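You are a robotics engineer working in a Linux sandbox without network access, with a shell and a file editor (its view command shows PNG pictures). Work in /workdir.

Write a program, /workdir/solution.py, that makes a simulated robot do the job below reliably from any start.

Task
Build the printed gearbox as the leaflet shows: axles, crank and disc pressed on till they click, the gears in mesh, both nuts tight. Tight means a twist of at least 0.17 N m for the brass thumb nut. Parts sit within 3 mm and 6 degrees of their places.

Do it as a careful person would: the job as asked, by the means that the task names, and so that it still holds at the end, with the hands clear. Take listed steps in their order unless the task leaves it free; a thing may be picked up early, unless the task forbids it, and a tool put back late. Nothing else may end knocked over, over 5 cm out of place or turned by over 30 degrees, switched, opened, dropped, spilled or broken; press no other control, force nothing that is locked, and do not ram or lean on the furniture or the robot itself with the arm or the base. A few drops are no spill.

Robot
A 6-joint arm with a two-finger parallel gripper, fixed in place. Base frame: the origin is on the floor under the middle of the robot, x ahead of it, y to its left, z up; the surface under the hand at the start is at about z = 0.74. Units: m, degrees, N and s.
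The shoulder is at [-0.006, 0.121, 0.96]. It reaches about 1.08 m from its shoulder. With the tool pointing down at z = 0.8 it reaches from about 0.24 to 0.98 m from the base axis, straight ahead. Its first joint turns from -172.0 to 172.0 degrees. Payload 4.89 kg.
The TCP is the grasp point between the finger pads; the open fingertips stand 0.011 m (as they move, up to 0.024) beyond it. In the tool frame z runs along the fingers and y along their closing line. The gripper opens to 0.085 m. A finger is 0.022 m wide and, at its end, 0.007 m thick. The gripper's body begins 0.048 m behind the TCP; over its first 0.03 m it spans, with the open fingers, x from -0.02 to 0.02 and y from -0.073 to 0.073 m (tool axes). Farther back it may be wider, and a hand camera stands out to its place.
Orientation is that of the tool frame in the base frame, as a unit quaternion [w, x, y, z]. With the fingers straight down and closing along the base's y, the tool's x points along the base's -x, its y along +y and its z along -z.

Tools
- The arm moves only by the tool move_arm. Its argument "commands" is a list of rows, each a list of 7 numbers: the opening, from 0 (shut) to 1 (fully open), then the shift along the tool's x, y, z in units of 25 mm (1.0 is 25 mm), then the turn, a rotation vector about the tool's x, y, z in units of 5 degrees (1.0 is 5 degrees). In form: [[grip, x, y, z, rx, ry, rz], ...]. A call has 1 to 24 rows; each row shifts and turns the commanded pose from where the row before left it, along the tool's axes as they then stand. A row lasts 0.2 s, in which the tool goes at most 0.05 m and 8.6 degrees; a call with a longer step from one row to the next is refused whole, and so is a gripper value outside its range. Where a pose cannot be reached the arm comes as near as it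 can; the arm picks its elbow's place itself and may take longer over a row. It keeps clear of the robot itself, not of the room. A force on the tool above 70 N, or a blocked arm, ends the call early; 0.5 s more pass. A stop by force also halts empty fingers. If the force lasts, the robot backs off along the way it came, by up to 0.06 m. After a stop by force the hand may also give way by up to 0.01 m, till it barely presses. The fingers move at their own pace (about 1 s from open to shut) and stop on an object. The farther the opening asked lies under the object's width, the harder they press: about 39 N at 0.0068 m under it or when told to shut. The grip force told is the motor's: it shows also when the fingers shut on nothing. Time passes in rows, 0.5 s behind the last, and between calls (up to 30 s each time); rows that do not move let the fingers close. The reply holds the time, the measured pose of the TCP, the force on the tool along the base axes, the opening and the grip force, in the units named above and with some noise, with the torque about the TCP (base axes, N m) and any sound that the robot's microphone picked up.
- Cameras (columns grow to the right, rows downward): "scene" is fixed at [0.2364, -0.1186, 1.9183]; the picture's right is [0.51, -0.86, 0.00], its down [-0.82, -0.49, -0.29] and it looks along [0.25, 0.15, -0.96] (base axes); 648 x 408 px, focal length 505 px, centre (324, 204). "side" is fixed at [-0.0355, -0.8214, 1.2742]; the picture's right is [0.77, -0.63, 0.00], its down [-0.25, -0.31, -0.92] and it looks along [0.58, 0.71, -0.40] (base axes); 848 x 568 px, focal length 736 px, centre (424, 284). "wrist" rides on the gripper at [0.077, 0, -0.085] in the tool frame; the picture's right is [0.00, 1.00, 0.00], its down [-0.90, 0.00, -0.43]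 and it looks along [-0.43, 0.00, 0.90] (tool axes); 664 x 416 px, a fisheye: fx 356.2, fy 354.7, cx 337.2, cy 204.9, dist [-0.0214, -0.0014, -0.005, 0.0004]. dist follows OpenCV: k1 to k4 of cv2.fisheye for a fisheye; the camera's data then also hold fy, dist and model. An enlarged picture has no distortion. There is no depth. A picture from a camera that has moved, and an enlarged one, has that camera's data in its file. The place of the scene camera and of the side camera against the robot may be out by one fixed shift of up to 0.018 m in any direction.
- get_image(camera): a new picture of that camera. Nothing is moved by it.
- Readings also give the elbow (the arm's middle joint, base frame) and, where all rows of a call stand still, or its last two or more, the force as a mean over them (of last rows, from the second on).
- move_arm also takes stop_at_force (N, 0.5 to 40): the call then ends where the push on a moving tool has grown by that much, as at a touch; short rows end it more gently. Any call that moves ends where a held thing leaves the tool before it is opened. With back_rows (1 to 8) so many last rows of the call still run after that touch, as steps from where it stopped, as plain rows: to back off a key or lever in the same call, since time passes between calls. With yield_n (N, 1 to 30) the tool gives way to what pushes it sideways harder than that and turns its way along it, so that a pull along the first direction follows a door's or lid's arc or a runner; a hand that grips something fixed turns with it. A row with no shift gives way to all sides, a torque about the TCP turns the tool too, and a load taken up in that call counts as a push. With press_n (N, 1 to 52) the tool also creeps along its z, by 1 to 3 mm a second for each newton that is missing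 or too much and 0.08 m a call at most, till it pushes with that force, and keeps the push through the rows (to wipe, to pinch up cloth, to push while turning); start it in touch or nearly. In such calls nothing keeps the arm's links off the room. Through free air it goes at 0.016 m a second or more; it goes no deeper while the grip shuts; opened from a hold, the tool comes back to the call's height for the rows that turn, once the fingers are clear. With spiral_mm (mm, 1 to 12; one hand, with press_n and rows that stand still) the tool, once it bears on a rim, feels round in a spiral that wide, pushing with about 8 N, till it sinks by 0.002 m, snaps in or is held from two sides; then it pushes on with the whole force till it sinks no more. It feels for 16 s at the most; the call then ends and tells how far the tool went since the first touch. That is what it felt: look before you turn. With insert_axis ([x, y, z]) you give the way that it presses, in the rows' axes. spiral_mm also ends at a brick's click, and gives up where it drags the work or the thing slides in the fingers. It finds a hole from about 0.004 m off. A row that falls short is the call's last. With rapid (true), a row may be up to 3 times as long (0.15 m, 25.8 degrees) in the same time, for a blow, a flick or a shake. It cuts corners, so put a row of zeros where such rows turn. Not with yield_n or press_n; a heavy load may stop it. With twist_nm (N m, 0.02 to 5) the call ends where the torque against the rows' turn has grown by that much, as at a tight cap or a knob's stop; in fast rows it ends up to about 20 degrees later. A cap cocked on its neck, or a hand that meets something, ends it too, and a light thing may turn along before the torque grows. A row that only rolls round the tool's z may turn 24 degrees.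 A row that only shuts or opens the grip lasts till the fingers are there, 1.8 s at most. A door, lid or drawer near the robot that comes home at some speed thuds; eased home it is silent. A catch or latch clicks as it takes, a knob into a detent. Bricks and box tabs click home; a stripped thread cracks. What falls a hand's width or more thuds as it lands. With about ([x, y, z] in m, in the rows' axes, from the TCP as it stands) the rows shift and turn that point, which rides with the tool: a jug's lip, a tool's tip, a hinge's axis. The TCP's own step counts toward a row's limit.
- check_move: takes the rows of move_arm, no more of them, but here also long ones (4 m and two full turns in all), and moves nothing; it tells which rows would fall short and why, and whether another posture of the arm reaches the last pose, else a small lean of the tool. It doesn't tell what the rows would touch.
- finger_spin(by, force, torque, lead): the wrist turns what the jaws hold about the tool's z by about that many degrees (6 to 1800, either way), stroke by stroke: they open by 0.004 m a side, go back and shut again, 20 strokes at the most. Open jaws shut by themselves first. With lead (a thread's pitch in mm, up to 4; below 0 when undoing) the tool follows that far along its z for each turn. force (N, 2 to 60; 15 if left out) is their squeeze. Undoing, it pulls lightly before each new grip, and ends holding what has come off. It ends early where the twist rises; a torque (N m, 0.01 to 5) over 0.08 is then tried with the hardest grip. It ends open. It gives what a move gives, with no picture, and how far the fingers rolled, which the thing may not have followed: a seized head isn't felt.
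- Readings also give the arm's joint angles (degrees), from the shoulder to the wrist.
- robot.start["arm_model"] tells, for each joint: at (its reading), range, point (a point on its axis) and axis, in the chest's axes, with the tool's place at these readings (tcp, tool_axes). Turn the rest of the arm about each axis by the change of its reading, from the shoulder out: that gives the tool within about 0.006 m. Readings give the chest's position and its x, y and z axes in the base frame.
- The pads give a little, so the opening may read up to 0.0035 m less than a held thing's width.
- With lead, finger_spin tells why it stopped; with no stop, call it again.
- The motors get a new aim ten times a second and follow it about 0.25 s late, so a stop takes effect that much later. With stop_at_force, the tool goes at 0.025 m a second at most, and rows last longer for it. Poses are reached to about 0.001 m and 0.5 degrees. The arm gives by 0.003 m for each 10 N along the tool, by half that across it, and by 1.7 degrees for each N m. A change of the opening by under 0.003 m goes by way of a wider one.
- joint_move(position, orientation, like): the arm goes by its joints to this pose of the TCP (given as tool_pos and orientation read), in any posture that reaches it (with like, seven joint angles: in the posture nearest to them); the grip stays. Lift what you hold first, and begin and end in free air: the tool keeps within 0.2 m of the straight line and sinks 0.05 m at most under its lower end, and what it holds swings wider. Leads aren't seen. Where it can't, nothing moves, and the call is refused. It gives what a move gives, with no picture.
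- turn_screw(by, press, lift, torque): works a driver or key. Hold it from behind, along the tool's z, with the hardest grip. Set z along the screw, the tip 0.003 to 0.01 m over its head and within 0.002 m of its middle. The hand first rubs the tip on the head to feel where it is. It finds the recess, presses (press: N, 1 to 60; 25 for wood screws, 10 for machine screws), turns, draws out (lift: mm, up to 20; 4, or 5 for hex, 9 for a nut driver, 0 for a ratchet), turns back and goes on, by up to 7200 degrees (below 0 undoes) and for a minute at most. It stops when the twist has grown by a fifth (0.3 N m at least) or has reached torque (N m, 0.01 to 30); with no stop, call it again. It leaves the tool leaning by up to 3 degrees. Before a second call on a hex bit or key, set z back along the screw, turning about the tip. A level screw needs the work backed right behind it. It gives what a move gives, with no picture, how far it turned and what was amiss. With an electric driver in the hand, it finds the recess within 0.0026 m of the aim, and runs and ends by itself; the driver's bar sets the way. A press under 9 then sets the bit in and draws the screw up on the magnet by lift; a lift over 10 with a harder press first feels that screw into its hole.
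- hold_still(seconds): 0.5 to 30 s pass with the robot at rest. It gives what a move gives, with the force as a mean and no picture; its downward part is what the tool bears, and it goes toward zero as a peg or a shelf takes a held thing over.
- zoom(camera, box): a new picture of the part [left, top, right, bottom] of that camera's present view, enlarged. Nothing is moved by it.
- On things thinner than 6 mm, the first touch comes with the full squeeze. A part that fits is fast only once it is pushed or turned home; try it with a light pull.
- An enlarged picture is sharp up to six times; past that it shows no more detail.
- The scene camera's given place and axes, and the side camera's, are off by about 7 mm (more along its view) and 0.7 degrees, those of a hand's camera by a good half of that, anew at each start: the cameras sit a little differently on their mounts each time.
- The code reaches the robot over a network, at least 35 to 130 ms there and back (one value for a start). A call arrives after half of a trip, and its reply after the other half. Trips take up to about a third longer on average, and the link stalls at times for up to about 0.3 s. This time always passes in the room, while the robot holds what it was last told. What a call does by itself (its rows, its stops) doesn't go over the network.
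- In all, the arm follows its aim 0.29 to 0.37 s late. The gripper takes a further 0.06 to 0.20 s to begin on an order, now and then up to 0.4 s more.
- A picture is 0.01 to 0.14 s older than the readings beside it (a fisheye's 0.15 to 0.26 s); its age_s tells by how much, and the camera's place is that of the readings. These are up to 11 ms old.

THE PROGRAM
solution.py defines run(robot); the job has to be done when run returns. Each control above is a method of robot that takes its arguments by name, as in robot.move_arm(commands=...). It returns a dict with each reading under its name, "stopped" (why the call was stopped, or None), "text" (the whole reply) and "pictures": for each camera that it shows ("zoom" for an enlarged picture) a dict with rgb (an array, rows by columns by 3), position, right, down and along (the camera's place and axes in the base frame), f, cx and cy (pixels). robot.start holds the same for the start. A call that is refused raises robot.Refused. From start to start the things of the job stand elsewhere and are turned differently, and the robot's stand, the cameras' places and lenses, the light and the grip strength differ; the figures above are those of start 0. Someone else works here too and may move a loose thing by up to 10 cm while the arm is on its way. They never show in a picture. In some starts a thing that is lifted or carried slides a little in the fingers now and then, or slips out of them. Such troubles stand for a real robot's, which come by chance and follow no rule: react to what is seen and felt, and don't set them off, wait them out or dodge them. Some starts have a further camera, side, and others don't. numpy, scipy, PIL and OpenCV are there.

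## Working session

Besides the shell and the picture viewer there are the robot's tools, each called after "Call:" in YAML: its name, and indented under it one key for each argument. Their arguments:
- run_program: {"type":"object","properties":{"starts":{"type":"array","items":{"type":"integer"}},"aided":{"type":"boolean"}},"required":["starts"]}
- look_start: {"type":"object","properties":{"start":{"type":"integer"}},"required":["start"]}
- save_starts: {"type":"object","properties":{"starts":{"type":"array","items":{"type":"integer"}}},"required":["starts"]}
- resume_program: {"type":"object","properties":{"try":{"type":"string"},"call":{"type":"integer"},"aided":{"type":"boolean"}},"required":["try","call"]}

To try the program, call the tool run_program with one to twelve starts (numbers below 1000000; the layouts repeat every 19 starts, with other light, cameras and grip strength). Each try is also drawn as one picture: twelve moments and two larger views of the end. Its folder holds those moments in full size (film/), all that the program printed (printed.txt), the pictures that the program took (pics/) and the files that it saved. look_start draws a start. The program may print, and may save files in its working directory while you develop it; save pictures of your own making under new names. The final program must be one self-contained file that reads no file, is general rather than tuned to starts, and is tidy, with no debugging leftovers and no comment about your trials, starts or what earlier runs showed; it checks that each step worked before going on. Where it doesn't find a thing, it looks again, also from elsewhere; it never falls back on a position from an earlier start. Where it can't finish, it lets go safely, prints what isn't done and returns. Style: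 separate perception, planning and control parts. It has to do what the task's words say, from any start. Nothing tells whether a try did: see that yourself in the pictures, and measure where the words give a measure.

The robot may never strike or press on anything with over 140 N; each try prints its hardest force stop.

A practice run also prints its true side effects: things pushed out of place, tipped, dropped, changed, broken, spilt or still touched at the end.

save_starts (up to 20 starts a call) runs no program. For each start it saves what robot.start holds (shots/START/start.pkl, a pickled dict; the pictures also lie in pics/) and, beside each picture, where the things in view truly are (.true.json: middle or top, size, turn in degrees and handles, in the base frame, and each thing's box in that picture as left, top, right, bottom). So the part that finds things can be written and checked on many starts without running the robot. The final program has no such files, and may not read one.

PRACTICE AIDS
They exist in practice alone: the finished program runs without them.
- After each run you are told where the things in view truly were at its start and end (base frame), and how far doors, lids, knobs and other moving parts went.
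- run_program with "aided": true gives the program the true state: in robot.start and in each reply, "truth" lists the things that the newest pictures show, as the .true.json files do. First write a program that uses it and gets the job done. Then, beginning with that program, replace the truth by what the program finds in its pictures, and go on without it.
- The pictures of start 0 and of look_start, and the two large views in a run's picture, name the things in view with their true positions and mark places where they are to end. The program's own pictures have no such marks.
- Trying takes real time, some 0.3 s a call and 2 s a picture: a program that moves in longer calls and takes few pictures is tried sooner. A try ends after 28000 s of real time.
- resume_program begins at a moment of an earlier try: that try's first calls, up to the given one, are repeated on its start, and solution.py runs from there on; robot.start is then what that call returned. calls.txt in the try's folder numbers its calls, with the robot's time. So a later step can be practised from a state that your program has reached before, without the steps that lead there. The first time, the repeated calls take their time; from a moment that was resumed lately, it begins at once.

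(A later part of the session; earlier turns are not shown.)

```bash
cd /workdir && cat src/a_head.py src/b_geom.py src/b_models.py
```

```text
"""Builds the printed gearbox in the order of its leaflet.

Geometry    solid models of the parts, the fixtures and the hand
Perception  the hand camera finds things by colour and fits the models to their edges
Planning    reach, clearance, viewpoints and grips
Control     motions of the arm, and the picking and fitting of the parts

Lengths are in metres unless they are marked MM; angles are in degrees.
"""
import re
from collections import Counter
from copy import copy
from dataclasses import dataclass, field
from functools import cached_property, lru_cache
from itertools import combinations, islice, product

import cv2
import numpy as np
from scipy.optimize import least_squares, minimize
from scipy.spatial.transform import Rotation

MM = 0.001
UP = np.array([0.0, 0.0, 1.0])


# ======================================================================== geometry

def rotation(vector):
    """Matrix of a rotation vector given in degrees."""
    return cv2.Rodrigues(np.radians(np.asarray(vector, float)))[0]


def rotation_vector(matrix):
    return Rotation.from_matrix(matrix[:3, :3]).as_rotvec(degrees=True)


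def frame(position=(0, 0, 0), yaw=0.0, axes=None):
    pose = np.eye(4)
    pose[:3, :3] = rotation(UP * yaw) if axes is None else axes
    pose[:3, 3] = position
    return pose


def inverse(pose):
    return frame(-pose[:3, :3].T @ pose[:3, 3], axes=pose[:3, :3].T)


def apply(pose, points):
    return np.asarray(points, float) @ pose[:3, :3].T + pose[:3, 3]


def shifted(pose, offset):
    return frame(offset) @ pose


def turned(pose, vector, centre):
    """The pose turned by a rotation vector about a point."""
    turn = rotation(vector)
    return frame(centre - turn @ centre, axes=turn) @ pose


def heading(vector):
    return float(np.degrees(np.arctan2(vector[1], vector[0])))


def direction(yaw):
    return np.array([np.cos(np.radians(yaw)), np.sin(np.radians(yaw)), 0.0])


def wrap(angle, period=360.0):
    return (angle + period / 2) % period - period / 2


def tilt(pose):
    """Angle between the z axis of a pose and the vertical."""
    return float(np.degrees(np.arccos(np.clip(pose[2, 2], -1, 1))))


def length(vector):
    return np.linalg.norm(vector, axis=-1)


class Solid:
    """An upright prism between two heights; it is given in millimetres."""

    def __init__(self, half, low, high, centre=(0, 0), round_=False, bevels=(0, 0)):
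        self.half, self.centre = np.array(half) * MM, np.array(centre) * MM
        self.low, self.high, self.round, self.bevels = low * MM, high * MM, round_, np.array(bevels) * MM

    def moved(self, offset):
        (x, y, z), (low, high) = offset / MM, np.array([self.low, self.high]) / MM
        return Solid(self.half / MM, low + z, high + z, self.centre / MM + (x, y), self.round, self.bevels / MM)

    def outline(self):
        """Points along the rim and their outward normals."""
        if self.round:
            angle = np.linspace(0, 2 * np.pi, int(np.clip(self.half[0] * 5000, 24, 72)), False)
            normals = np.stack([np.cos(angle), np.sin(angle)], 1)
            return self.centre + normals * self.half, normals
        points, normals = [], []
        for normal in np.array([[1, 0], [0, 1], [-1, 0], [0, -1]]):
            along = normal[::-1] * self.half
            run = np.linspace(-0.88, 0.88, int(np.clip(length(along) * 700, 4, 50)))
            points.append(self.centre + normal * self.half + run[:, None] * along)
            normals.append(np.tile(normal, (len(run), 1)))
        return np.vstack(points), np.vstack(normals).astype(float)

    def distance(self, points):
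        """Horizontal distance of points from the footprint, negative inside it."""
        offset = points[..., :2] - self.centre
        if self.round:
            return length(offset) - self.half[0]
        outside = abs(offset) - self.half
        return length(np.maximum(outside, 0)) + np.minimum(outside.max(-1), 0)

    @cached_property
    def shell(self):
        """A few points whose hull is about the solid."""
        rim = np.array([(1, 1), (1, -1), (-1, -1), (-1, 1)]) * self.half
        if self.round:
            rim = np.array([direction(angle)[:2] for angle in range(0, 360, 20)]) * length(self.outline()[0] - self.centre).mean()
        return np.vstack([np.column_stack([rim + self.centre, np.full(len(rim), z)]) for z in (self.low, self.high)])

    def surface(self, spacing):
        """Points that cover the walls and both faces."""
        runs = [np.linspace(-half, half, int(2 * half / spacing) + 2) for half in self.half]
        face = np.stack(np.meshgrid(*runs), -1).reshape(-1, 2)
        if self.round:
            radius = self.half[0] - self.distance(self.centre + self.half * [1, 0])
            rim = np.array([direction(a)[:2] for a in np.linspace(0, 360, int(7 * radius / spacing) + 5, False)]) * radius
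            face = np.vstack([face[length(face) < radius], rim])
        else:
            rim = face[(abs(face) == self.half).any(1)]
        levels = np.linspace(self.low, self.high, int((self.high - self.low) / spacing) + 2)
        layers = [(face if z in (self.low, self.high) else rim, z) for z in levels]
        return np.vstack([np.column_stack([layer + self.centre, np.full(len(layer), z)]) for layer, z in layers])

    def hides(self, points, eye, skin=0.3 * MM):
        """Which of the lines from the points to the eye pass through the solid."""
        start = (points - (*self.centre, (self.low + self.high) / 2)).T.copy()
        ray = (eye - points + 1e-12).T.copy()
        half = np.array([[*self.half, (self.high - self.low) / 2]]).T - skin
        first, second = (-half - start) / ray, (half - start) / ray
        enter, leave = np.minimum(first, second).max(0), np.maximum(first, second).min(0)
        if self.round:
            square = ray[0] ** 2 + ray[1] ** 2
            nearest = -(start[0] * ray[0] + start[1] * ray[1]) / square
            spread = nearest ** 2 - (start[0] ** 2 + start[1] ** 2 - half[0] ** 2) / square
            chord = np.sqrt(np.maximum(spread, 0))
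            enter, leave = np.maximum(enter, nearest - chord), np.minimum(leave, nearest + chord)
        return np.maximum(enter, 0) < np.minimum(leave, 1)


def cylinder(radius, low=0, high=0, centre=(0, 0), bevels=(0, 0)):
    return Solid((radius, radius), low, high, centre, True, bevels)


def block(half_x, half_y, low=0, high=0, centre=(0, 0)):
    return Solid((half_x, half_y), low, high, centre)


class Cog(Solid):
    """A toothed wheel of module 2 with a tooth on the x axis."""

    def __init__(self, teeth, low, high):
        super().__init__((teeth - 2.5,) * 2, low, high, round_=True, bevels=(1.5, 1.5))
        self.teeth = teeth

    def outline(self):
        root = self.half[0] / MM
        flank = [(root + 1.5, 1.45, 0.1, 1), (root + 3.3, 0.9, 0.3, 0.95)]
        tooth = np.array(flank + [(x, -y, nx, -ny) for x, y, nx, ny in flank] + [(root + 4.4, 0, 1, 0)])
        turns = [rotation(UP * 360 / self.teeth * k)[:2, :2].T for k in range(self.teeth)]
        return np.vstack([tooth[:, :2] @ t for t in turns]) * MM, np.vstack([tooth[:, 2:] @ t for t in turns])

    def distance(self, points):
        return super().distance(points) - 4.5 * MM


@dataclass(eq=False)
class Model:
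    """The shape of a thing: solids, and outlines (holes, prints) marked on their faces."""
    name: str
    colour: str
    solids: list
    marks: list = field(default_factory=list)    # (solid, height in mm, +1 on an upper face or -1 on a lower one)
    period: float = 0.0                          # the turn after which it looks the same; 0 if it is round
    tips: tuple = ()                             # how far it may have tipped when it does not stand upright

    @cached_property
    def height(self):
        return max(solid.high for solid in self.solids)

    @cached_property
    def radius(self):
        return max(length(solid.outline()[0]).max() for solid in self.solids)

    @cached_property
    def cloud(self):
        return np.vstack([solid.surface(4 * MM if solid.half.min() < 30 * MM else 10 * MM) for solid in self.solids])

    @cached_property
    def corners(self):
        return np.array([(*(solid.centre + solid.half * (x, y)), z) for solid in self.solids
                         for x, y, z in product((-1, 1), (-1, 1), (solid.low, solid.high))])

    @cached_property
    def box(self):
        low, high = self.corners.min(0) / MM, self.corners.max(0) / MM
        return block(*(high - low)[:2] / 2, low[2], high[2], (high + low)[:2] / 2)

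    def distance(self, points):
        """Distance of points from the model, negative inside it."""
        nearest = np.full(len(points), np.inf)
        for solid in self.solids:
            across, upward = solid.distance(points), np.maximum(solid.low - points[:, 2], points[:, 2] - solid.high)
            outside = np.hypot(np.maximum(across, 0), np.maximum(upward, 0))
            nearest = np.minimum(nearest, outside + np.minimum(np.maximum(across, upward), 0))
        return nearest

    @cached_property
    def rims(self):
        """All rims as rows of: point, outward normal, facing, and whether a wall starts there."""
        rims = [(s, z, facing, 1) for s in self.solids
                for z, facing in ((s.low + s.bevels[0], -1), (s.high - s.bevels[1], 1))]
        rims += [(s, z * MM, facing, 0) for s, z, facing in self.marks]
        rows = []
        for solid, z, facing, walled in rims:
            points, normals = solid.outline()
            one = np.ones((len(points), 1))
            rows.append(np.hstack([points, one * z, normals, one * 0, one * facing, one * walled]))
        return np.vstack(rows)

    def edges(self, eye):
        """Points, tangents and weights of the edges that face an eye given in the model's frame."""
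        points, normals, facing, walled = self.rims[:, :3], self.rims[:, 3:6], self.rims[:, 6], self.rims[:, 7] > 0
        face = (eye[2] - points[:, 2]) * facing > 0
        wall = (((eye - points) * normals).sum(1) > 0) & walled
        shown = face | wall
        found = [(points[shown], np.cross(UP, normals[shown]), np.where(face & wall, 0.3, 1.0)[shown])]
        for solid in self.solids:
            away = eye[:2] - solid.centre
            if solid.round and not isinstance(solid, Cog) and length(away) > 1.5 * solid.half[0]:
                spread = np.degrees(np.arccos(solid.half[0] / length(away)))
                count = int((solid.high - solid.low) * min(1.0, length(away) / abs(eye[2] - solid.high)) / (1.5 * MM))
                heights = np.linspace(solid.low, solid.high, count + 2)[1:-1]
                for side in (-spread, spread):
                    foot = np.r_[solid.centre, 0] + direction(heading(away) + side) * solid.half[0]
                    found.append((foot + heights[:, None] * UP, np.tile(UP, (count, 1)), np.ones(count)))
        return [np.concatenate(column) for column in zip(*found)]


@dataclass(eq=False)
class Thing:
    """A model at a pose."""
    model: Model
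    pose: np.ndarray
    match: float = 0.0

    @property
    def position(self):
        return self.pose[:3, 3]

    @property
    def middle(self):
        return apply(self.pose, UP * self.model.height / 2)

    @property
    def yaw(self):
        return heading(self.pose[:3, 1]) - 90

    @property
    def cloud(self):
        return apply(self.pose, self.model.cloud)

    @property
    def tip(self):
        """The nearest of the ways in which it can rest."""
        return min((0, *self.model.tips), key=lambda tip: abs(tip - tilt(self.pose)))

    @property
    def footing(self):
        return np.r_[self.cloud[:, :2].mean(0), self.cloud[:, 2].min()]

    def at(self, pose):
        return Thing(self.model, pose, self.match)

    def reversed(self):
        """The thing turned end over end."""
        return self.at(turned(self.pose, self.pose[:3, 0] * 180, self.middle))

    def distance(self, points):
        return self.model.distance(apply(inverse(self.pose), np.atleast_2d(points)))

    def hides(self, points, eye):
        back = inverse(self.pose)
        points, eye = apply(back, points), apply(back, eye)
        hidden = self.model.box.hides(points, eye)
        if hidden.any():
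            hidden[hidden] = np.any([solid.hides(points[hidden], eye) for solid in self.model.solids], axis=0)
        return hidden


# ======================================================================== the parts and the fixtures (mm)

def bore(radius, height):
    return [(cylinder(radius), height, 1), (cylinder(radius), 0, -1)]


def sleeve(name, colour, height, hole):
    return Model(name, colour, [cylinder(9, 0, height, bevels=(0.5, 0.5))], bore(hole, height), tips=(90,))


def double_gear(colour):
    faces = [(cylinder(9.7), 18, 1), (cylinder(23.4), 9, 1), (cylinder(23.4), 0, -1)]
    return Model(f"{colour} gear", colour, [Cog(26, 0, 9), Cog(12, 9, 18)], bore(4.3, 18) + faces, 180, (147, 180))


def gear_with_tube(name, colour, teeth, wheel, height, tip):
    solids = [Cog(teeth, 0, wheel), cylinder(8.9, wheel, height, bevels=(0, 0.9))]
    return Model(name, colour, solids, bore(4.2, height), 360 / teeth, (tip,))


PITCH, STUD, DECK = 38.8, 104.2, 22
AXLE_X = [(k - 1.5) * PITCH for k in range(4)]

BASE = Model("base", "black",
             [block(119, 39.5, 0, 8), block(116, 33, 8, DECK)]
             + [cylinder(3, DECK, 90, (x, 0), bevels=(0, 1)) for x in (-STUD, STUD)],
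             [(cylinder(4.2, centre=(x, 0)), DECK, 1) for x in AXLE_X] + [(block(30, 5.5, centre=(-75, -26)), DECK, 1)], 360)
AXLE = Model("axle", "steel", [cylinder(4, 0, 70, bevels=(1.4, 1.4))], bore(2.8, 70), tips=(90,))
SHORT = sleeve("short spacer", "white", 9, 4.4)
MEDIUM = sleeve("medium spacer", "yellow", 18, 4.4)
LONG = sleeve("long spacer", "purple", 27, 4.4)
PILLAR = sleeve("pillar", "black", 46, 3.5)
NUT = Model("thumb nut", "yellow", [cylinder(12.3, 0, 11.5)], bore(3.4, 11.5), tips=(90,))
PINION = gear_with_tube("pinion", "orange", 12, 18, 66, 96)
BLUE, GREEN = double_gear("blue"), double_gear("green")
RED = gear_with_tube("output gear", "red", 26, 9, 39, 122)
BAR = Model("bridge bar", "teal", [block(116, 15, 0, 8)],
            [(cylinder(radius, centre=(side * x, 0)), z, facing) for x, radius in ((STUD, 3.75), (58.2, 9.75), (19.4, 4.65))
             for side in (-1, 1) for z, facing in ((8, 1), (0, -1))], 180)
CRANK = Model("crank", "orange", [cylinder(13, 0, 15), block(28.4, 7.7, 15, 21, (4.8, 0)), cylinder(7.7, 15, 21, (33.2, 0)),
                                  cylinder(6, 21, 40, (33.2, 0), bevels=(0, 1.3))], [], 360)
DISC = Model("disc", "red", [cylinder(13, 0, 15), cylinder(26, 15, 24)], tips=(49, 180))
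REVERSIBLE = (AXLE, SHORT, MEDIUM, LONG, PILLAR, NUT, BAR)
TURNING = (PINION, BLUE, GREEN, RED, CRANK)
PARTS = (BAR, RED, DISC, PINION, CRANK, BLUE, GREEN, LONG, MEDIUM, NUT, SHORT, PILLAR, AXLE)


def tray(name, *fittings):
    rims = [block(2.5, 144, 6, 11, (x, 0)) for x in (-107, 107)] + [block(109.5, 2.5, 6, 11, (0, y)) for y in (-141.5, 141.5)]
    return Model(name, "grey", [block(109.5, 144, 0, 6), *rims, *fittings], period=360)


AXLE_TRAY = tray("axle tray", block(11, 105, 6, 21.5, (68, 0)), *(cylinder(3, 6, 18, (0, y)) for y in (50, 100)))
BAR_TRAY = tray("bar tray", *(block(20, 4, 6, 18, (85, y)) for y in (-81, 81)))
LEAFLET = Model("leaflet", "cream", [block(151, 213, -3, 0, (151, 0))], [(block(24, 74.5, centre=(46, -122.5)), 0, 1)], 360)
LEANING_BACK = frame(axes=rotation((0, -60, 0)))
BAR_REST = 12 * MM    # the height of the blocks on which the bar lies in its tray
RACK_PLACES = [(68, y, 6) for y in (-90, -30, 30, 90)]


# ======================================================================== the hand (mm, tool frame)

WIDEST = 85 * MM


def fingertip(gap):
    """How far beyond the TCP the fingertips stand at an opening."""
    link = 57.15 * MM
    return 24 * MM - link + np.sqrt(link ** 2 - (gap / 2 - 6 * MM) ** 2)


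@lru_cache(maxsize=None)
def hand_model(gap_mm):
    inner, tip = gap_mm / 2, fingertip(gap_mm * MM) / MM
    solids = [block(20, 45, -90, -62), cylinder(42, -190, -85)]
    for side in (-1, 1):
        for half_x, near, far, low, high in ((11, inner, inner + 7, tip - 38, tip),
                                             (8, inner + 7, inner + 13, tip - 38, tip - 6),
                                             (20, inner + 1, inner + 16, tip - 60, tip - 38),
                                             (14, inner + 16, inner + 32, tip - 60, tip - 43),
                                             (20, min(inner, inner / 2 + 4), max(inner + 32, 62), -95, tip - 58)):
            solids.append(block(half_x, (far - near) / 2, low, high, (0, side * (near + far) / 2)))
    return Model("hand", "black", solids)


HOUSING = Model("camera and its bracket", "black", [block(20, 20, -122, -78, (82, 0)), block(16, 8, -135, -105, (52, 0)),
                                                    block(14, 26, -135, -88, (-50, 0)), cylinder(46, -200, -150)])
```

```bash
cd /workdir && cat src/c_view.py
```

```text
# ======================================================================== perception

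CAMERA_ON_TOOL = frame((0.0768, 0, -0.0844), axes=np.array([[0, -0.9026, -0.4305], [1, 0, 0], [0, -0.4305, 0.9026]]))
TABLE = 0.74                               # its height, till the pictures tell it better
BENCH_TOP = ((-0.48, 0.33), (-0.33, 0.92))  # its extent along x and y of the bench frame
LIKELY, SURE = 0.4, 0.7                    # matches at which a part counts as seen
HUES = {"red": (-15, 11), "orange": (11, 32), "yellow": (32, 70), "green": (100, 160), "teal": (170, 202),
        "blue": (203, 240), "purple": (245, 300)}


def mount_error(numbers):
    return frame(numbers[:3], axes=rotation(numbers[3:]))


class View:
    """A picture with its camera; `blockers` are things that may hide what is looked for."""

    def __init__(self, picture, mount=np.eye(4)):
        self.rgb = picture["rgb"]
        left, _, right = np.linalg.svd(np.array([picture["right"], picture["down"], picture["along"]], float).T)
        self.stated = frame(picture["position"], axes=left @ right)
        self.focal = np.array([picture["f"], picture.get("fy", picture["f"])])
        self.centre = np.array([picture["cx"], picture["cy"]]) - 0.5
        self.fisheye = picture.get("dist")
        self.size = np.array(self.rgb.shape[1::-1])
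        self.blockers = []
        self.contrasts = {}
        self.remount(mount)

    def remount(self, mount):
        self.pose = self.stated @ mount
        self.eye = self.pose[:3, 3]

    def behind(self, things):
        """The same view with further blockers."""
        twin = copy(self)
        twin.blockers, twin.features = [*self.blockers, *things], self.features
        return twin

    def bend(self, angle):
        square, (first, second, third, fourth) = angle * angle, self.fisheye
        return angle * (1 + square * (first + square * (second + square * (third + square * fourth))))

    def project(self, points):
        local = (points - self.eye) @ self.pose[:3, :3]
        if self.fisheye is None:
            scale = 1 / np.maximum(local[..., 2], 1e-4)
        else:
            across = np.sqrt(local[..., 0] ** 2 + local[..., 1] ** 2) + 1e-9
            scale = self.bend(np.minimum(np.arctan2(across, local[..., 2]), 1.5)) / across
        return local[..., :2] * scale[..., None] * self.focal + self.centre

    def at_height(self, pixels, z):
        """Where the rays through the pixels meet the level z."""
        flat = (np.asarray(pixels, float) - self.centre) / self.focal
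        if self.fisheye is not None:
            bent = length(flat)[..., None] + 1e-9
            angles = np.linspace(0, 1.4, 200)
            flat = flat / bent * np.tan(np.interp(bent, self.bend(angles), angles))
        rays = np.concatenate([flat, np.ones_like(flat[..., :1])], -1) @ self.pose[:3, :3].T
        return self.eye + rays * (z - self.eye[2]) / np.minimum(rays[..., 2:], -1e-3)

    def pixel(self, point):
        """The length that one pixel covers at a point."""
        return length(point - self.eye) / self.focal[0]

    def shows(self, points):
        """Which of the points lie in the picture with no blocker before them."""
        pixels = self.project(points)
        shown = ((pixels > 3) & (pixels < self.size - 4)).all(-1)
        for blocker in self.blockers:
            if shown.any():
                shown[shown] = ~blocker.hides(points[shown], self.eye)
        return shown

    def balanced(self):
        """The picture with its colour cast taken out."""
        image = cv2.GaussianBlur(self.rgb.astype(np.float32), (0, 0), 0.8)
        some = image[::6, ::6].reshape(-1, 3) + 1
        grey = some[(some.min(1) > 0.78 * some.max(1)) & (some.min(1) > 35)]
        cast = np.median(grey / grey.mean(1, keepdims=True), axis=0) if len(grey) > 50 else np.ones(3)
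        return image / cast.astype(np.float32)

    @cached_property
    def features(self):
        """Brightness and two colour differences, all free of the exposure."""
        red, green, blue = cv2.split(self.balanced())
        level = (red + green + blue) / 3 + 20
        return cv2.merge([np.log(level), (red - green) / level, ((red + green) / 2 - blue) / level])

    @cached_property
    def colours(self):
        """A mask for each colour; white and black are what stands out from the grey around it."""
        hue, saturation, value = cv2.split(cv2.cvtColor(self.balanced() / 255, cv2.COLOR_RGB2HSV))
        vivid = (saturation > 0.22) & (value > 0.1)
        masks = {name: vivid & ((hue - first) % 360 < last - first) for name, (first, last) in HUES.items()}
        level, shrink = self.features[..., 0], 180 / self.focal[0]
        around = cv2.medianBlur((cv2.resize(level, None, fx=shrink, fy=shrink) * 40).astype(np.uint8), 31)
        lighter = level - cv2.resize(around.astype(np.float32) / 40, level.shape[::-1])
        return {**masks, "white": ~vivid & ((lighter > 0.08) | (self.rgb.min(2) > 245)), "black": ~vivid & (lighter < -0.2),
                "steel": ~vivid & (abs(lighter) > 0.12)}

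    def patches(self, colour):
        """The pixels of each patch of a colour, both as it is and with its thin parts cut off."""
        found = []
        for width in (2, round(self.focal[0] / 50)):
            brush = cv2.getStructuringElement(cv2.MORPH_ELLIPSE, (width, width))
            mask = cv2.morphologyEx(self.colours[colour].astype(np.uint8), cv2.MORPH_OPEN, brush)
            _, labels, boxes, _ = cv2.connectedComponentsWithStats(mask)
            found += [np.argwhere(labels[top:top + high, left:left + wide] == label)[:, ::-1] + (left, top)
                      for label, (left, top, wide, high, area) in enumerate(boxes) if label and area >= 20]
        return found

    def sample(self, image, pixels):
        if not pixels.size:
            return np.zeros((*pixels.shape[:2], 3))
        return cv2.remap(image, pixels.astype(np.float32), None, cv2.INTER_LINEAR, borderMode=cv2.BORDER_REPLICATE)

    def contrast(self, level):
        """Edge strength (0 to 255) in eight directions, in a picture reduced by 2 ** level."""
        if level not in self.contrasts:
            image = self.features
            for _ in range(level):
                image = cv2.pyrDown(image)
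            across, down = cv2.Sobel(image, -1, 1, 0) / 4, cv2.Sobel(image, -1, 0, 1) / 4
            xx, xy, yy = (across * across).sum(2), (across * down).sum(2), (down * down).sum(2)
            strength = np.sqrt(xx + yy)
            strength *= 255 / (strength + 0.08)
            angle = np.arctan2(2 * xy, xx - yy)
            self.contrasts[level] = np.stack([(strength * np.maximum(np.cos(angle - k * np.pi / 4), 0)).astype(np.uint8)
                                              for k in range(8)])
        return self.contrasts[level]

    def edges(self, thing):
        """The edges of a thing that show: points, their pixels, normals in the picture and weights."""
        points, tangents, weights = thing.model.edges(apply(inverse(thing.pose), self.eye))
        points, tangents = apply(thing.pose, points), tangents @ thing.pose[:3, :3].T
        shown = self.shows(points) & ~thing.hides(points, self.eye)
        points, pixels = points[shown], self.project(points[shown])
        along = self.project(points + tangents[shown] * 1e-4) - pixels
        normals = along[:, ::-1] * [1, -1] / (length(along)[:, None] + 1e-12)
        return points, pixels, normals, weights[shown]

    def nearest_edges(self, pixels, normals, reach):
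        """For each pixel, the offset along its normal to the likeliest edge within reach, and its contrast."""
        steps = np.arange(-np.ceil(reach) - 1.5, np.ceil(reach) + 1.6, 0.5)
        profile = self.sample(self.features, pixels[:, None] + normals[:, None] * steps[:, None])
        slope = length(profile[:, 4:] - profile[:, :-4])
        before, peak, after = slope[:, :-2], slope[:, 1:-1], slope[:, 2:]
        steps = steps[3:-3]
        merit = np.where((peak >= before) & (peak >= after), peak, 0)
        best = (merit / (merit + 0.15) * np.exp(-0.7 * (steps / reach) ** 2)).argmax(1)
        pick = np.arange(len(best)), best
        curve = np.minimum(before[pick] - 2 * peak[pick] + after[pick], -1e-6)
        return steps[best] + 0.25 * np.clip((before[pick] - after[pick]) / curve, -2, 2), merit[pick]


def certainty(contrast):
    return np.clip((contrast - 0.015) / 0.05, 0, 1)


def sweep(views, thing, offsets, step, way=None):
    """How well the thing's edges (with `way`, those across that direction) meet the pictures' at each offset."""
    total, weight = np.zeros(len(offsets)), 1e-9
    for view in views:
        points, pixels, normals, weights = view.edges(thing)
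        if len(points) < 8:
            continue
        if way is not None:
            moves = view.project(points + way * 1e-4) - pixels
            weights = weights * ((moves * normals).sum(1) / length(moves)) ** 2
        some = np.unique(np.linspace(0, len(points) - 1, 80 if way is None else 240).astype(int))
        level = int(np.clip(np.round(np.log2(step / view.pixel(points[len(points) // 2]) / 1.2)), 0, 4))
        contrast = view.contrast(level)
        planes = np.round(np.arctan2(normals[some, 1], normals[some, 0]) * 8 / np.pi).astype(int) % 8
        where = np.round(view.project(points[some] + offsets[:, None]) / 2 ** level).astype(int)
        columns, rows = where[..., 0].clip(0, contrast.shape[2] - 1), where[..., 1].clip(0, contrast.shape[1] - 1)
        total += contrast[planes, rows, columns] @ weights[some] * len(points) / len(some) / 255
        weight += weights.sum()
    return total / weight


def grid(reach, step, axes=((1, 0, 0), (0, 1, 0))):
    """Offsets that fill a disc in the plane of two axes."""
    run = np.arange(-np.ceil(reach / step), np.ceil(reach / step) + 0.5) * step
    flat = np.stack(np.meshgrid(run, run), -1).reshape(-1, 2)
    return flat[length(flat) <= reach + step / 2] @ np.array(axes, float)


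def search(views, things, offsets, step):
    """The best of several trial poses, each shifted by all the offsets."""
    best = None
    for thing in things:
        scores = sweep(views, thing, offsets, step)
        if best is None or scores.max() > best.match:
            best = Thing(thing.model, shifted(thing.pose, offsets[scores.argmax()]), scores.max())
    return best


def slide(view, things, way, low, high):
    """The best of several trial poses, each moved along a line; staying put has the benefit of the doubt."""
    runs = np.arange(low, high, 0.4 * MM)
    scores = np.array([sweep([view], thing, runs[:, None] * way, 0.2 * MM, way) for thing in things])
    scores *= np.where(abs(runs) < MM, 1.25, 1)
    best, run = np.unravel_index(scores.argmax(), scores.shape)
    return Thing(things[best].model, shifted(things[best].pose, runs[run] * way), scores.max())


def refine(views, thing, freedom, reach=2 * MM, axes=np.eye(3)):
    """Fits a thing to the edges near it. `freedom` gives the expected shift (mm) and turn about `axes`."""
    scale = np.array(freedom, float) * np.r_[[MM] * 3, [np.pi / 180] * 3]
    moved = np.zeros(6)
    for share in (1, 1, 0.6, 0.4, 0.25, 0.15, 0.15):
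        rows, errors, weights, widths = [np.zeros((0, 6))], [[]], [[]], [[]]
        for view in views:
            points, pixels, normals, weight = view.edges(thing)
            if len(points) < 4:
                continue
            span = max(2.0, reach * share / view.pixel(thing.middle))
            offset, contrast = view.nearest_edges(pixels, normals, span)
            pull = np.stack([((view.project(points + axis * 1e-5) - pixels) * normals).sum(1) for axis in axes.T], 1) * 1e5
            rows.append(np.hstack([pull, np.cross((points - thing.middle) @ axes, pull)]) * scale)
            errors.append(offset)
            weights.append(weight * certainty(contrast) * 0.3)
            widths.append(np.full(len(offset), span / 2.5))
        rows, errors, weights, widths = map(np.concatenate, (rows, errors, weights, widths))
        step = np.zeros(6)
        for _ in range(4):
            trust = weights / (1 + ((errors - rows @ step) / widths) ** 2) / widths ** 2
            step = np.linalg.solve(rows.T @ (rows * trust[:, None]) + np.eye(6), rows.T @ (errors * trust) - moved)
        moved += step
        step *= scale
        thing = thing.at(shifted(turned(thing.pose, axes @ np.degrees(step[3:]), thing.middle), axes @ step[:3]))
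    thing.match = agreement(views, thing)
    return thing


def agreement(views, thing, slack=0.35 * MM):
    """The share of the thing's visible edges that the pictures show in their places."""
    met, total = 0.0, 3.0
    for view in views:
        _, pixels, normals, weights = view.edges(thing)
        if len(pixels):
            span = max(1.2, slack / view.pixel(thing.middle))
            offset, contrast = view.nearest_edges(pixels, normals, span)
            _, lengthwise = view.nearest_edges(pixels, normals[:, ::-1] * [1, -1], 0.5)
            met += (weights * certainty(contrast) * (abs(offset) <= span) * (contrast > lengthwise)).sum()
            total += weights.sum()
    return met / total


def calibrate(views, base):
    """The error of the camera's mount, and the base, from pictures of the base taken from many sides."""
    def assume(numbers):
        for view in views:
            view.remount(mount_error(numbers[4:]))
        return base.at(frame(numbers[:3], numbers[3]))

    def misses(numbers):
        pose = assume(numbers).pose
        return np.concatenate([((view.project(apply(pose, points)) - pixels) * normals).sum(1) * weights
                               for view, (points, pixels, normals, weights) in zip(views, seen)]
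                              + [numbers[4:7] / (5 * MM), numbers[7:] / 0.4])

    numbers = np.r_[base.position, base.yaw, np.zeros(6)]
    trials = [base.at(frame(base.position, base.yaw + turn)) for turn in (-1.5, 0, 1.5)]
    for stage, reach in enumerate((1.5, 2, 1.5, 1, 0.6, 0.6)):
        common, seen = assume(numbers), []
        for view in views:
            guess = common
            if stage == 0:
                guess = refine([view], search([view], trials, grid(12 * MM, MM), MM), (2, 2, 6, 0, 0, 1))
            points, pixels, normals, weights = view.edges(guess)
            offsets, contrast = view.nearest_edges(pixels, normals, max(2.0, reach * MM / view.pixel(guess.middle)))
            seen.append((apply(inverse(guess.pose), points), pixels + normals * offsets[:, None], normals,
                         (weights > 0.5) * certainty(contrast)))
        numbers = least_squares(misses, numbers, loss="cauchy", f_scale=0.6 * reach,
                                x_scale=[MM] * 3 + [0.1] + [MM] * 3 + [0.1] * 3).x
    base = assume(numbers)
    base.match = agreement(views, base)
    return mount_error(numbers[4:]), base
```

```bash
cd /workdir && cat src/d_find.py
```

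```text
def silhouette(view, thing):
    mask = np.zeros(view.rgb.shape[:2], np.uint8)
    for solid in thing.model.solids:
        cv2.fillConvexPoly(mask, cv2.convexHull(view.project(apply(thing.pose, solid.shell)).round().astype(np.int32)), 1)
    return mask


def colouring(views, thing):
    """How well (0 to 1) the outline of a thing is filled with its colour, in the best of the views."""
    shares = [cv2.mean(view.colours[thing.model.colour].view(np.uint8), silhouette(view, thing))[0] for view in views]
    return min(1.0, max(shares) / (0.35 if thing.model is SHORT else 0.6))


def best_views(views, point, count=3):
    """The views that show a point, the sharpest first."""
    return sorted((view for view in views if view.shows(point[None])[0]), key=lambda view: view.pixel(point))[:count]


def find_bench(view, table):
    """The bench's frame, told by the bridge bar: x points away from the robot. None if the bar does not show whole."""
    for pixels in view.patches(BAR.colour):
        points = view.at_height(pixels, table + 0.025)[:, :2]
        (x, y), sides, angle = cv2.minAreaRect(points.astype(np.float32))
        if 0.21 < max(sides) < 0.26 and 0.02 < min(sides) < 0.06:
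            yaw = angle + 90 * (sides[0] > sides[1])
            return frame((x, y, table), heading((x, y)) + wrap(yaw - heading((x, y)), 180))
    return None


def find_fixture(views, guess, reach, rise=0):
    """A large thing within reach of where it is expected, and up to some millimetres higher or lower."""
    near = sorted(views, key=lambda view: length(view.eye - guess.middle))[:4]
    for turns, reach, step in ((range(-8, 9, 2), reach, 4 * MM), (np.arange(-3, 3.1, 0.5), 12 * MM, 1.5 * MM)):
        trials = [guess.at(turned(guess.pose, UP * turn, guess.position)) for turn in turns]
        guess = search(near, trials, grid(reach, step), step)
    return refine(near, guess, (2, 2, rise, 0, 0, 1), (2 + rise) * MM)


def brightness(views, points):
    """The middle brightness of each point among the views that show it."""
    flat = points.reshape(-1, 3)
    levels = [np.ma.array(view.sample(view.features, view.project(points))[..., 0].ravel(), mask=~view.shows(flat))
              for view in views]
    levels = np.ma.median(np.ma.array(levels), axis=0)
    return levels.filled(np.ma.median(levels)).reshape(points.shape[:2])


def find_base(views, bench):
    """The base is the darkest oblong on the bench; its label tells its ends apart."""
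    cell = 5 * MM
    xs, ys = (np.arange(low, high, cell) for low, high in BENCH_TOP)
    points = apply(bench, np.stack(np.meshgrid(xs, ys, [DECK * MM]), -1)[:, :, 0])
    plan = brightness(views, points).astype(np.float32)
    window = np.stack(np.meshgrid(*[np.arange(-28, 29) * cell] * 2, [0]), -1)[:, :, 0]
    yaws, responses = np.arange(0, 180, 4), []
    for yaw in yaws:
        local = apply(frame(yaw=-yaw), window)
        strips = [block(116, half, centre=(0, y)).distance(local) < 0 for half, y in ((33, 0), (8, 52), (8, -52))]
        deck, *sides = (cv2.filter2D(plan, -1, strip / strip.sum(), borderType=cv2.BORDER_REPLICATE) for strip in strips)
        responses.append(np.minimum(*sides) - deck)
    responses, fits = np.array(responses), []
    for _ in range(4):
        turn, row, column = np.unravel_index(responses.argmax(), responses.shape)
        place = points[row, column]
        responses[:, length(points - place) < 0.08] = 0
        guess = Thing(BASE, frame(place - UP * DECK * MM, heading(bench[:3, 0]) + yaws[turn]))
        fits.append(find_fixture(views, guess, 0.02, rise=4))
    base = max(fits, key=lambda fit: fit.match)
    label = np.array([[(x, -26, DECK) for x in range(-100, -49, 5)]]) * MM
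    ends = [base.at(base.pose @ frame(yaw=turn)) for turn in (0, 180)]
    return max(ends, key=lambda end: brightness(views, apply(end.pose, label)).mean())


def resting(model, tip, yaw, point):
    """A part tipped and turned so, lying or standing with its bulk over a point of a surface."""
    axes = rotation(UP * yaw) @ rotation((0, tip, 0))
    cloud = model.cloud @ axes.T
    return Thing(model, frame(point - np.r_[cloud[:, :2].mean(0), cloud[:, 2].min()], axes=axes))


def find_spin(views, thing):
    """A toothed part turned about its axis till its teeth meet those in the pictures."""
    trials = [thing.at(thing.pose @ frame(yaw=turn)) for turn in np.arange(0, thing.model.period, 1.5)]
    return search(views, trials, np.zeros((1, 3)), 0.3 * MM)


def fit_part(views, model, tip, point):
    """The best fit of a part that rests near a point."""
    toothed = isinstance(model.solids[0], Cog)
    step = 1.5 * MM if model.radius < 0.03 else 3 * MM
    if tip % 180 == 0 and (toothed or not model.period):
        yaws = (0, 3.5, 7, 10.5) if toothed else (0,)
    else:
        yaws = np.arange(0, 360, np.degrees(2.5 * step / max(model.radius, model.height / 2)))
    trials = [resting(model, tip, yaw, point) for yaw in yaws]
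    part = search(views, trials, grid(10 * MM + model.radius / 4, step), step)
    freedom = (2, 2, 0, 0, 0, 5 if len(yaws) > 1 else 0)
    part = refine(views, part, freedom)
    if toothed and part.match > 0.25:
        part = refine(views, find_spin(views[:2], part), freedom, MM)
    if model is not AXLE or tip:
        part.match *= colouring(views, part)
    return part


def unexplained(view, model):
    """For each pixel: 1 where the part's colour shows and no known part explains it, below 0 where it is missing."""
    merit = np.where(view.colours[model.colour], 1, -1).astype(np.float32)
    for thing in view.blockers:
        if thing.model in PARTS and (thing.middle - view.eye) @ view.pose[:3, 2] > 0.03:
            covered = silhouette(view, thing) > 0
            merit[covered] = 0 if thing.model.colour == model.colour else np.maximum(merit[covered], -0.3)
    return merit


def fit_anyhow(views, model, point, floor):
    """A part near a point, whichever way it lies: its outline is fitted to its colour, and then its edges."""
    merits = [unexplained(view, model) * view.pixel(point) ** 2 / model.radius ** 2 for view in views]

    def moved(numbers, part):
        return part.at(shifted(turned(part.pose, numbers[3:] * 15, part.middle), numbers[:3] * 6 * MM))

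    def misfit(part):
        masks = [silhouette(view, part) for view in views]
        sunk = max(0.0, floor - min(apply(part.pose, solid.shell)[:, 2].min() for solid in model.solids))
        return sunk / (4 * MM) - sum(cv2.mean(merit, mask)[0] * cv2.countNonZero(mask) for merit, mask in zip(merits, masks))

    turns = Rotation.random(600 if model in (BAR, CRANK) else 150, random_state=0).as_matrix()
    starts = [Thing(model, frame(point - axes @ model.cloud.mean(0), axes=axes)) for axes in turns]
    fits = []
    for start in sorted(starts, key=misfit)[:6]:
        part = moved(minimize(lambda numbers: misfit(moved(numbers, start)), np.zeros(6), method="Nelder-Mead",
                              options={"initial_simplex": np.eye(7, 6), "maxfev": 220}).x, start)
        for trial in (part, part.reversed()):
            if model in REVERSIBLE and tilt(trial.pose) > 90:
                continue
            for reach in (3 * MM, 1.5 * MM):
                trial = find_spin(views, trial) if isinstance(model.solids[0], Cog) else trial
                trial = refine(views, trial, (2, 2, 2, 6, 6, 6), reach)
            trial.match *= colouring(views, trial)
            fits.append(trial)
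    return max(fits, key=lambda fit: fit.match)


def refit(views, part, reach=3 * MM):
    """A resting part fitted anew, close to where it was."""
    spin = 5 if part.model.period or tilt(part.pose) > 15 else 0
    return refine(views, search(views, [part], grid(reach, 0.7 * MM), 0.7 * MM), (2, 2, 0, 0, 0, spin))


def fit_in_hand(view, part, tool, way, reach, pivot=None):
    """A held part that may have slid along a direction and, if a pivot is given, swung about it between the pads."""
    across, fit, swung = tool[:3, 1], slide(view, [part], way, -reach, reach), False
    if pivot is not None:
        trials = [part.at(turned(part.pose, across * swing, pivot)) for swing in range(-30, 31, 2)]
        other = slide(view, trials, way, -reach, reach)
        swung = other.match > 1.3 * fit.match
        fit = other if swung else fit
    fit = refine([view], fit, (0.3, 1, 0, 0, swung, 0), MM, np.array([way, across, np.cross(way, across)]).T)
    return refine([view], fit, (0, 0.3, 0, 0, 0, 3), MM, tool[:3, :3]) if part.model.period else fit


def fit_on_pin(view, model, base, place, span):
    """A part on its pin, anywhere from its place up to `span` higher."""
    turns = (0,) if model is BAR else np.arange(0, model.period or 1, 1.5 if model.period < 360 else 3)
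    part = slide(view, [Thing(model, base.pose @ frame(place, turn)) for turn in turns], UP, -2 * MM, span)
    return refine([view], part, (0.15, 0.15, 1, 0, 0, 3 * bool(model.period)), 1.5 * MM)


def clear(thing, other):
    """Whether two things can both be where they were fitted."""
    apart = length(other.middle - thing.middle)
    return apart > 0.2 or apart > 7 * MM and other.distance(thing.cloud).min() > -1.5 * MM


def clusters(points, width):
    """The middles of the groups that the points form, the largest group first."""
    points, middles = np.reshape(points, (-1, 3)), []
    while len(points):
        near = length(points[:, None] - points) < width
        group = near[near.sum(1).argmax()]
        middles.append(points[group].mean(0))
        points = points[~group]
    return middles


def blots(view, model, level):
    """The middle pixels of the patches that have the colour of a part, and about its size if they lie at a level."""
    size = 2 * model.radius * max(model.height, min(model.radius, 0.03))
    for pixels in view.patches(model.colour) + (view.patches("black") if model is SHORT else []):
        point = view.at_height(pixels.mean(0), level)
        if 0.15 < len(pixels) * view.pixel(point) ** 2 / size < 4 and length(point - view.eye) < 0.55:
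            yield pixels.mean(0)


def distinct(fits):
    """The best of the fits, without those that claim the room of a better one."""
    kept = []
    for fit in sorted(fits, key=lambda fit: -fit.match):
        if all(clear(fit, other) for other in kept):
            kept.append(fit)
    return kept


class Bench:
    """What stands where: the fixtures, the base with the parts fitted to it, and the loose parts."""

    def __init__(self, pose):
        self.pose, self.trays, self.base, self.fitted, self.loose = pose, [], None, [], []
        self.leaflet = Thing(LEAFLET, pose @ frame((0.095, 0.28, 0)) @ LEANING_BACK)

    @property
    def table(self):
        return self.pose[2, 3]

    @property
    def assembly(self):
        return [part.at(self.base.pose @ part.pose) for part in self.fitted]

    @property
    def framework(self):
        """The base and those fitted parts that do not turn, as one thing."""
        parts = [part for part in self.fitted if part.model not in TURNING]
        solids = [solid.moved(part.position) for part in parts for solid in part.model.solids]
        marks = [(solid.moved(part.position), z + part.position[2] / MM, side) for part in parts for solid, z, side in part.model.marks]
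        return Thing(Model("frame", "black", BASE.solids + solids, BASE.marks + marks, 360), self.base.pose)

    @property
    def missing(self):
        """How many of each kind of part are neither fitted nor known to lie about."""
        return Counter(step.model for step in STEPS[len(self.fitted):]) - Counter(part.model for part in self.loose)

    @property
    def fixed(self):
        return [self.leaflet, *self.trays, *[self.base] * (self.base is not None), *self.assembly]

    def find_fixtures(self, views):
        self.leaflet = find_fixture(views, Thing(LEAFLET, self.pose @ frame((0.095, 0.28, 0)) @ LEANING_BACK), 0.13)
        self.trays = [find_fixture(views, Thing(model, self.pose @ frame(place)), 0.06)
                      for model, place in ((AXLE_TRAY, (-0.082, 0.59, 0)), (BAR_TRAY, (-0.082, 0, 0)))]

    def follow_base(self, view):
        """Fits the base anew, since it stands loose; tells whether the picture shows it."""
        wheels = view.behind(part for part in self.assembly if part.model in TURNING)
        work = refine([wheels], self.framework, (1, 1, 0, 0, 0, 0.5))
        if work.match < 0.55:
            trials = [work.at(work.pose @ frame(yaw=turn)) for turn in np.arange(-4, 4.1, 0.5)]
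            other = refine([wheels], search([wheels], trials, grid(12 * MM, MM), MM), (1, 1, 0, 0, 0, 0.5))
            work = other if other.match > work.match + 0.1 else work
        if work.match > 0.4:
            self.base = refine([view.behind(self.assembly)], self.base.at(work.pose), (0.3, 0.3, 0, 0, 0, 0.2), MM)
        return work.match > 0.4

    def support(self, point):
        """The point of the table, a tray or the base's deck that lies under a point."""
        floors = [(tray, tray.model.solids[0]) for tray in self.trays] + [(self.base, BASE.solids[1])]
        heights = [floor.high for thing, floor in floors if floor.distance(apply(inverse(thing.pose), point)) < 0]
        return np.r_[point[:2], self.table + max(heights, default=0.0)]

    def holds(self, point):
        low, high = np.array(BENCH_TOP).T
        local = apply(inverse(self.pose), point)[:2]
        return (local > low).all() and (local < high).all()

    def spots(self, views, model, tip):
        """Points at which a resting part may be, those seen most often first."""
        found, height = [], resting(model, tip, 0, np.zeros(3)).cloud[:, 2].mean()
        for view in views:
            for pixel in blots(view, model, self.table + height):
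                point = view.at_height(pixel, self.support(view.at_height(pixel, self.table + height))[2] + height)
                if self.holds(point) and view.shows(point[None])[0]:
                    found.append(point)
        return clusters(found, 8 * MM + model.radius / 4)

    def crossings(self, views, model):
        """Points at any height at which two views show a part's colour, and no known thing explains it."""
        levels, width = self.table + np.arange(4, 110, 2)[:, None] * MM, 5 * MM + model.radius / 4
        rays = [(view, view.at_height(pixel, levels)) for view in views for pixel in blots(view, model, self.table + 0.03)]
        found = []
        for (view, ray), (other, other_ray) in combinations(rays, 2):
            gaps = length(ray - other_ray)
            if view is not other and gaps.min() < width:
                found.append((ray + other_ray)[gaps.argmin()] / 2)
        return [point for point in clusters(found, 2 * width) if self.holds(point)
                and all(thing.distance(point)[0] > MM for thing in self.fixed + self.loose)]

    def racked_axles(self, views):
        for place in RACK_PLACES:
            axle = Thing(AXLE, self.trays[0].pose @ frame(np.array(place) * MM))
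            near = best_views(views, apply(axle.pose, UP * AXLE.height))
            if near:
                yield refine(near, search(near, [axle], grid(4 * MM, MM), MM), (1, 1, 0, 0, 0, 0))

    def new_among(self, fits):
        """The likely fits that leave room for each other and for all known parts, the best first."""
        return distinct(fit for fit in fits if fit.match > LIKELY and all(clear(fit, part) for part in self.assembly + self.loose))

    def resting_parts(self, views):
        """Fits for the missing parts, as they stand or lie; the search for a kind ends when enough of it are sure."""
        views, missing = [view.behind(self.fixed) for view in views], self.missing
        fits = list(self.racked_axles(views) if missing[AXLE] else ())
        models = [model for model in PARTS if missing[model]]
        ways = [(model, 0) for model in models if model is not AXLE] + [(model, tip) for model in models for tip in model.tips]
        for model, tip in ways:
            for point in self.spots(views, model, tip)[:20 if tip else 80]:
                sure = self.new_among(fit for fit in fits if fit.match > SURE)
                if sum(fit.model is model for fit in sure) >= missing[model]:
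                    break
                near, ground = best_views(views, point), self.support(point)
                if near and all(part.distance(point)[0] > 3 * MM for part in sure + self.loose):
                    fits += [fit_part(near, model, tip, ground + UP * rise) for rise in ((0, BAR_REST) if model is BAR else (0,))]
        return self.new_among(fits)

    def stray_parts(self, views):
        """Fits for the missing parts where they lean or lie on other things."""
        views = [view.behind(self.fixed + self.loose) for view in views]
        return self.new_among(self.fit_anyhow(sorted(views, key=lambda view: length(view.eye - point))[:4], model, point)
                              for model in self.missing for point in self.crossings(views, model)[:5])

    def fit_anyhow(self, views, model, point):
        """A part near a point in any pose; if it may as well be resting on the ground, it is taken to."""
        part = fit_anyhow(views, model, point, self.table)
        rests = fit_part(views, model, part.tip, self.support(part.footing))
        return rests if rests.match > part.match - 0.07 else part

    def drop_absent(self, views):
        """Forgets the loose parts that the views should show and do not, and tells where they were."""
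        absent = []
        for part in self.loose:
            around = self.fixed + [other for other in self.loose if other is not part]
            near = [view.behind(around) for view in views if length(view.eye - part.middle) < 0.4]
            near = [view for view in near if view.shows(part.cloud[::4]).mean() > 0.8]
            if near and refit(near, part).match < 0.22:
                absent.append(part)
        self.loose = [part for part in self.loose if part not in absent]
        return [part.middle for part in absent]
```

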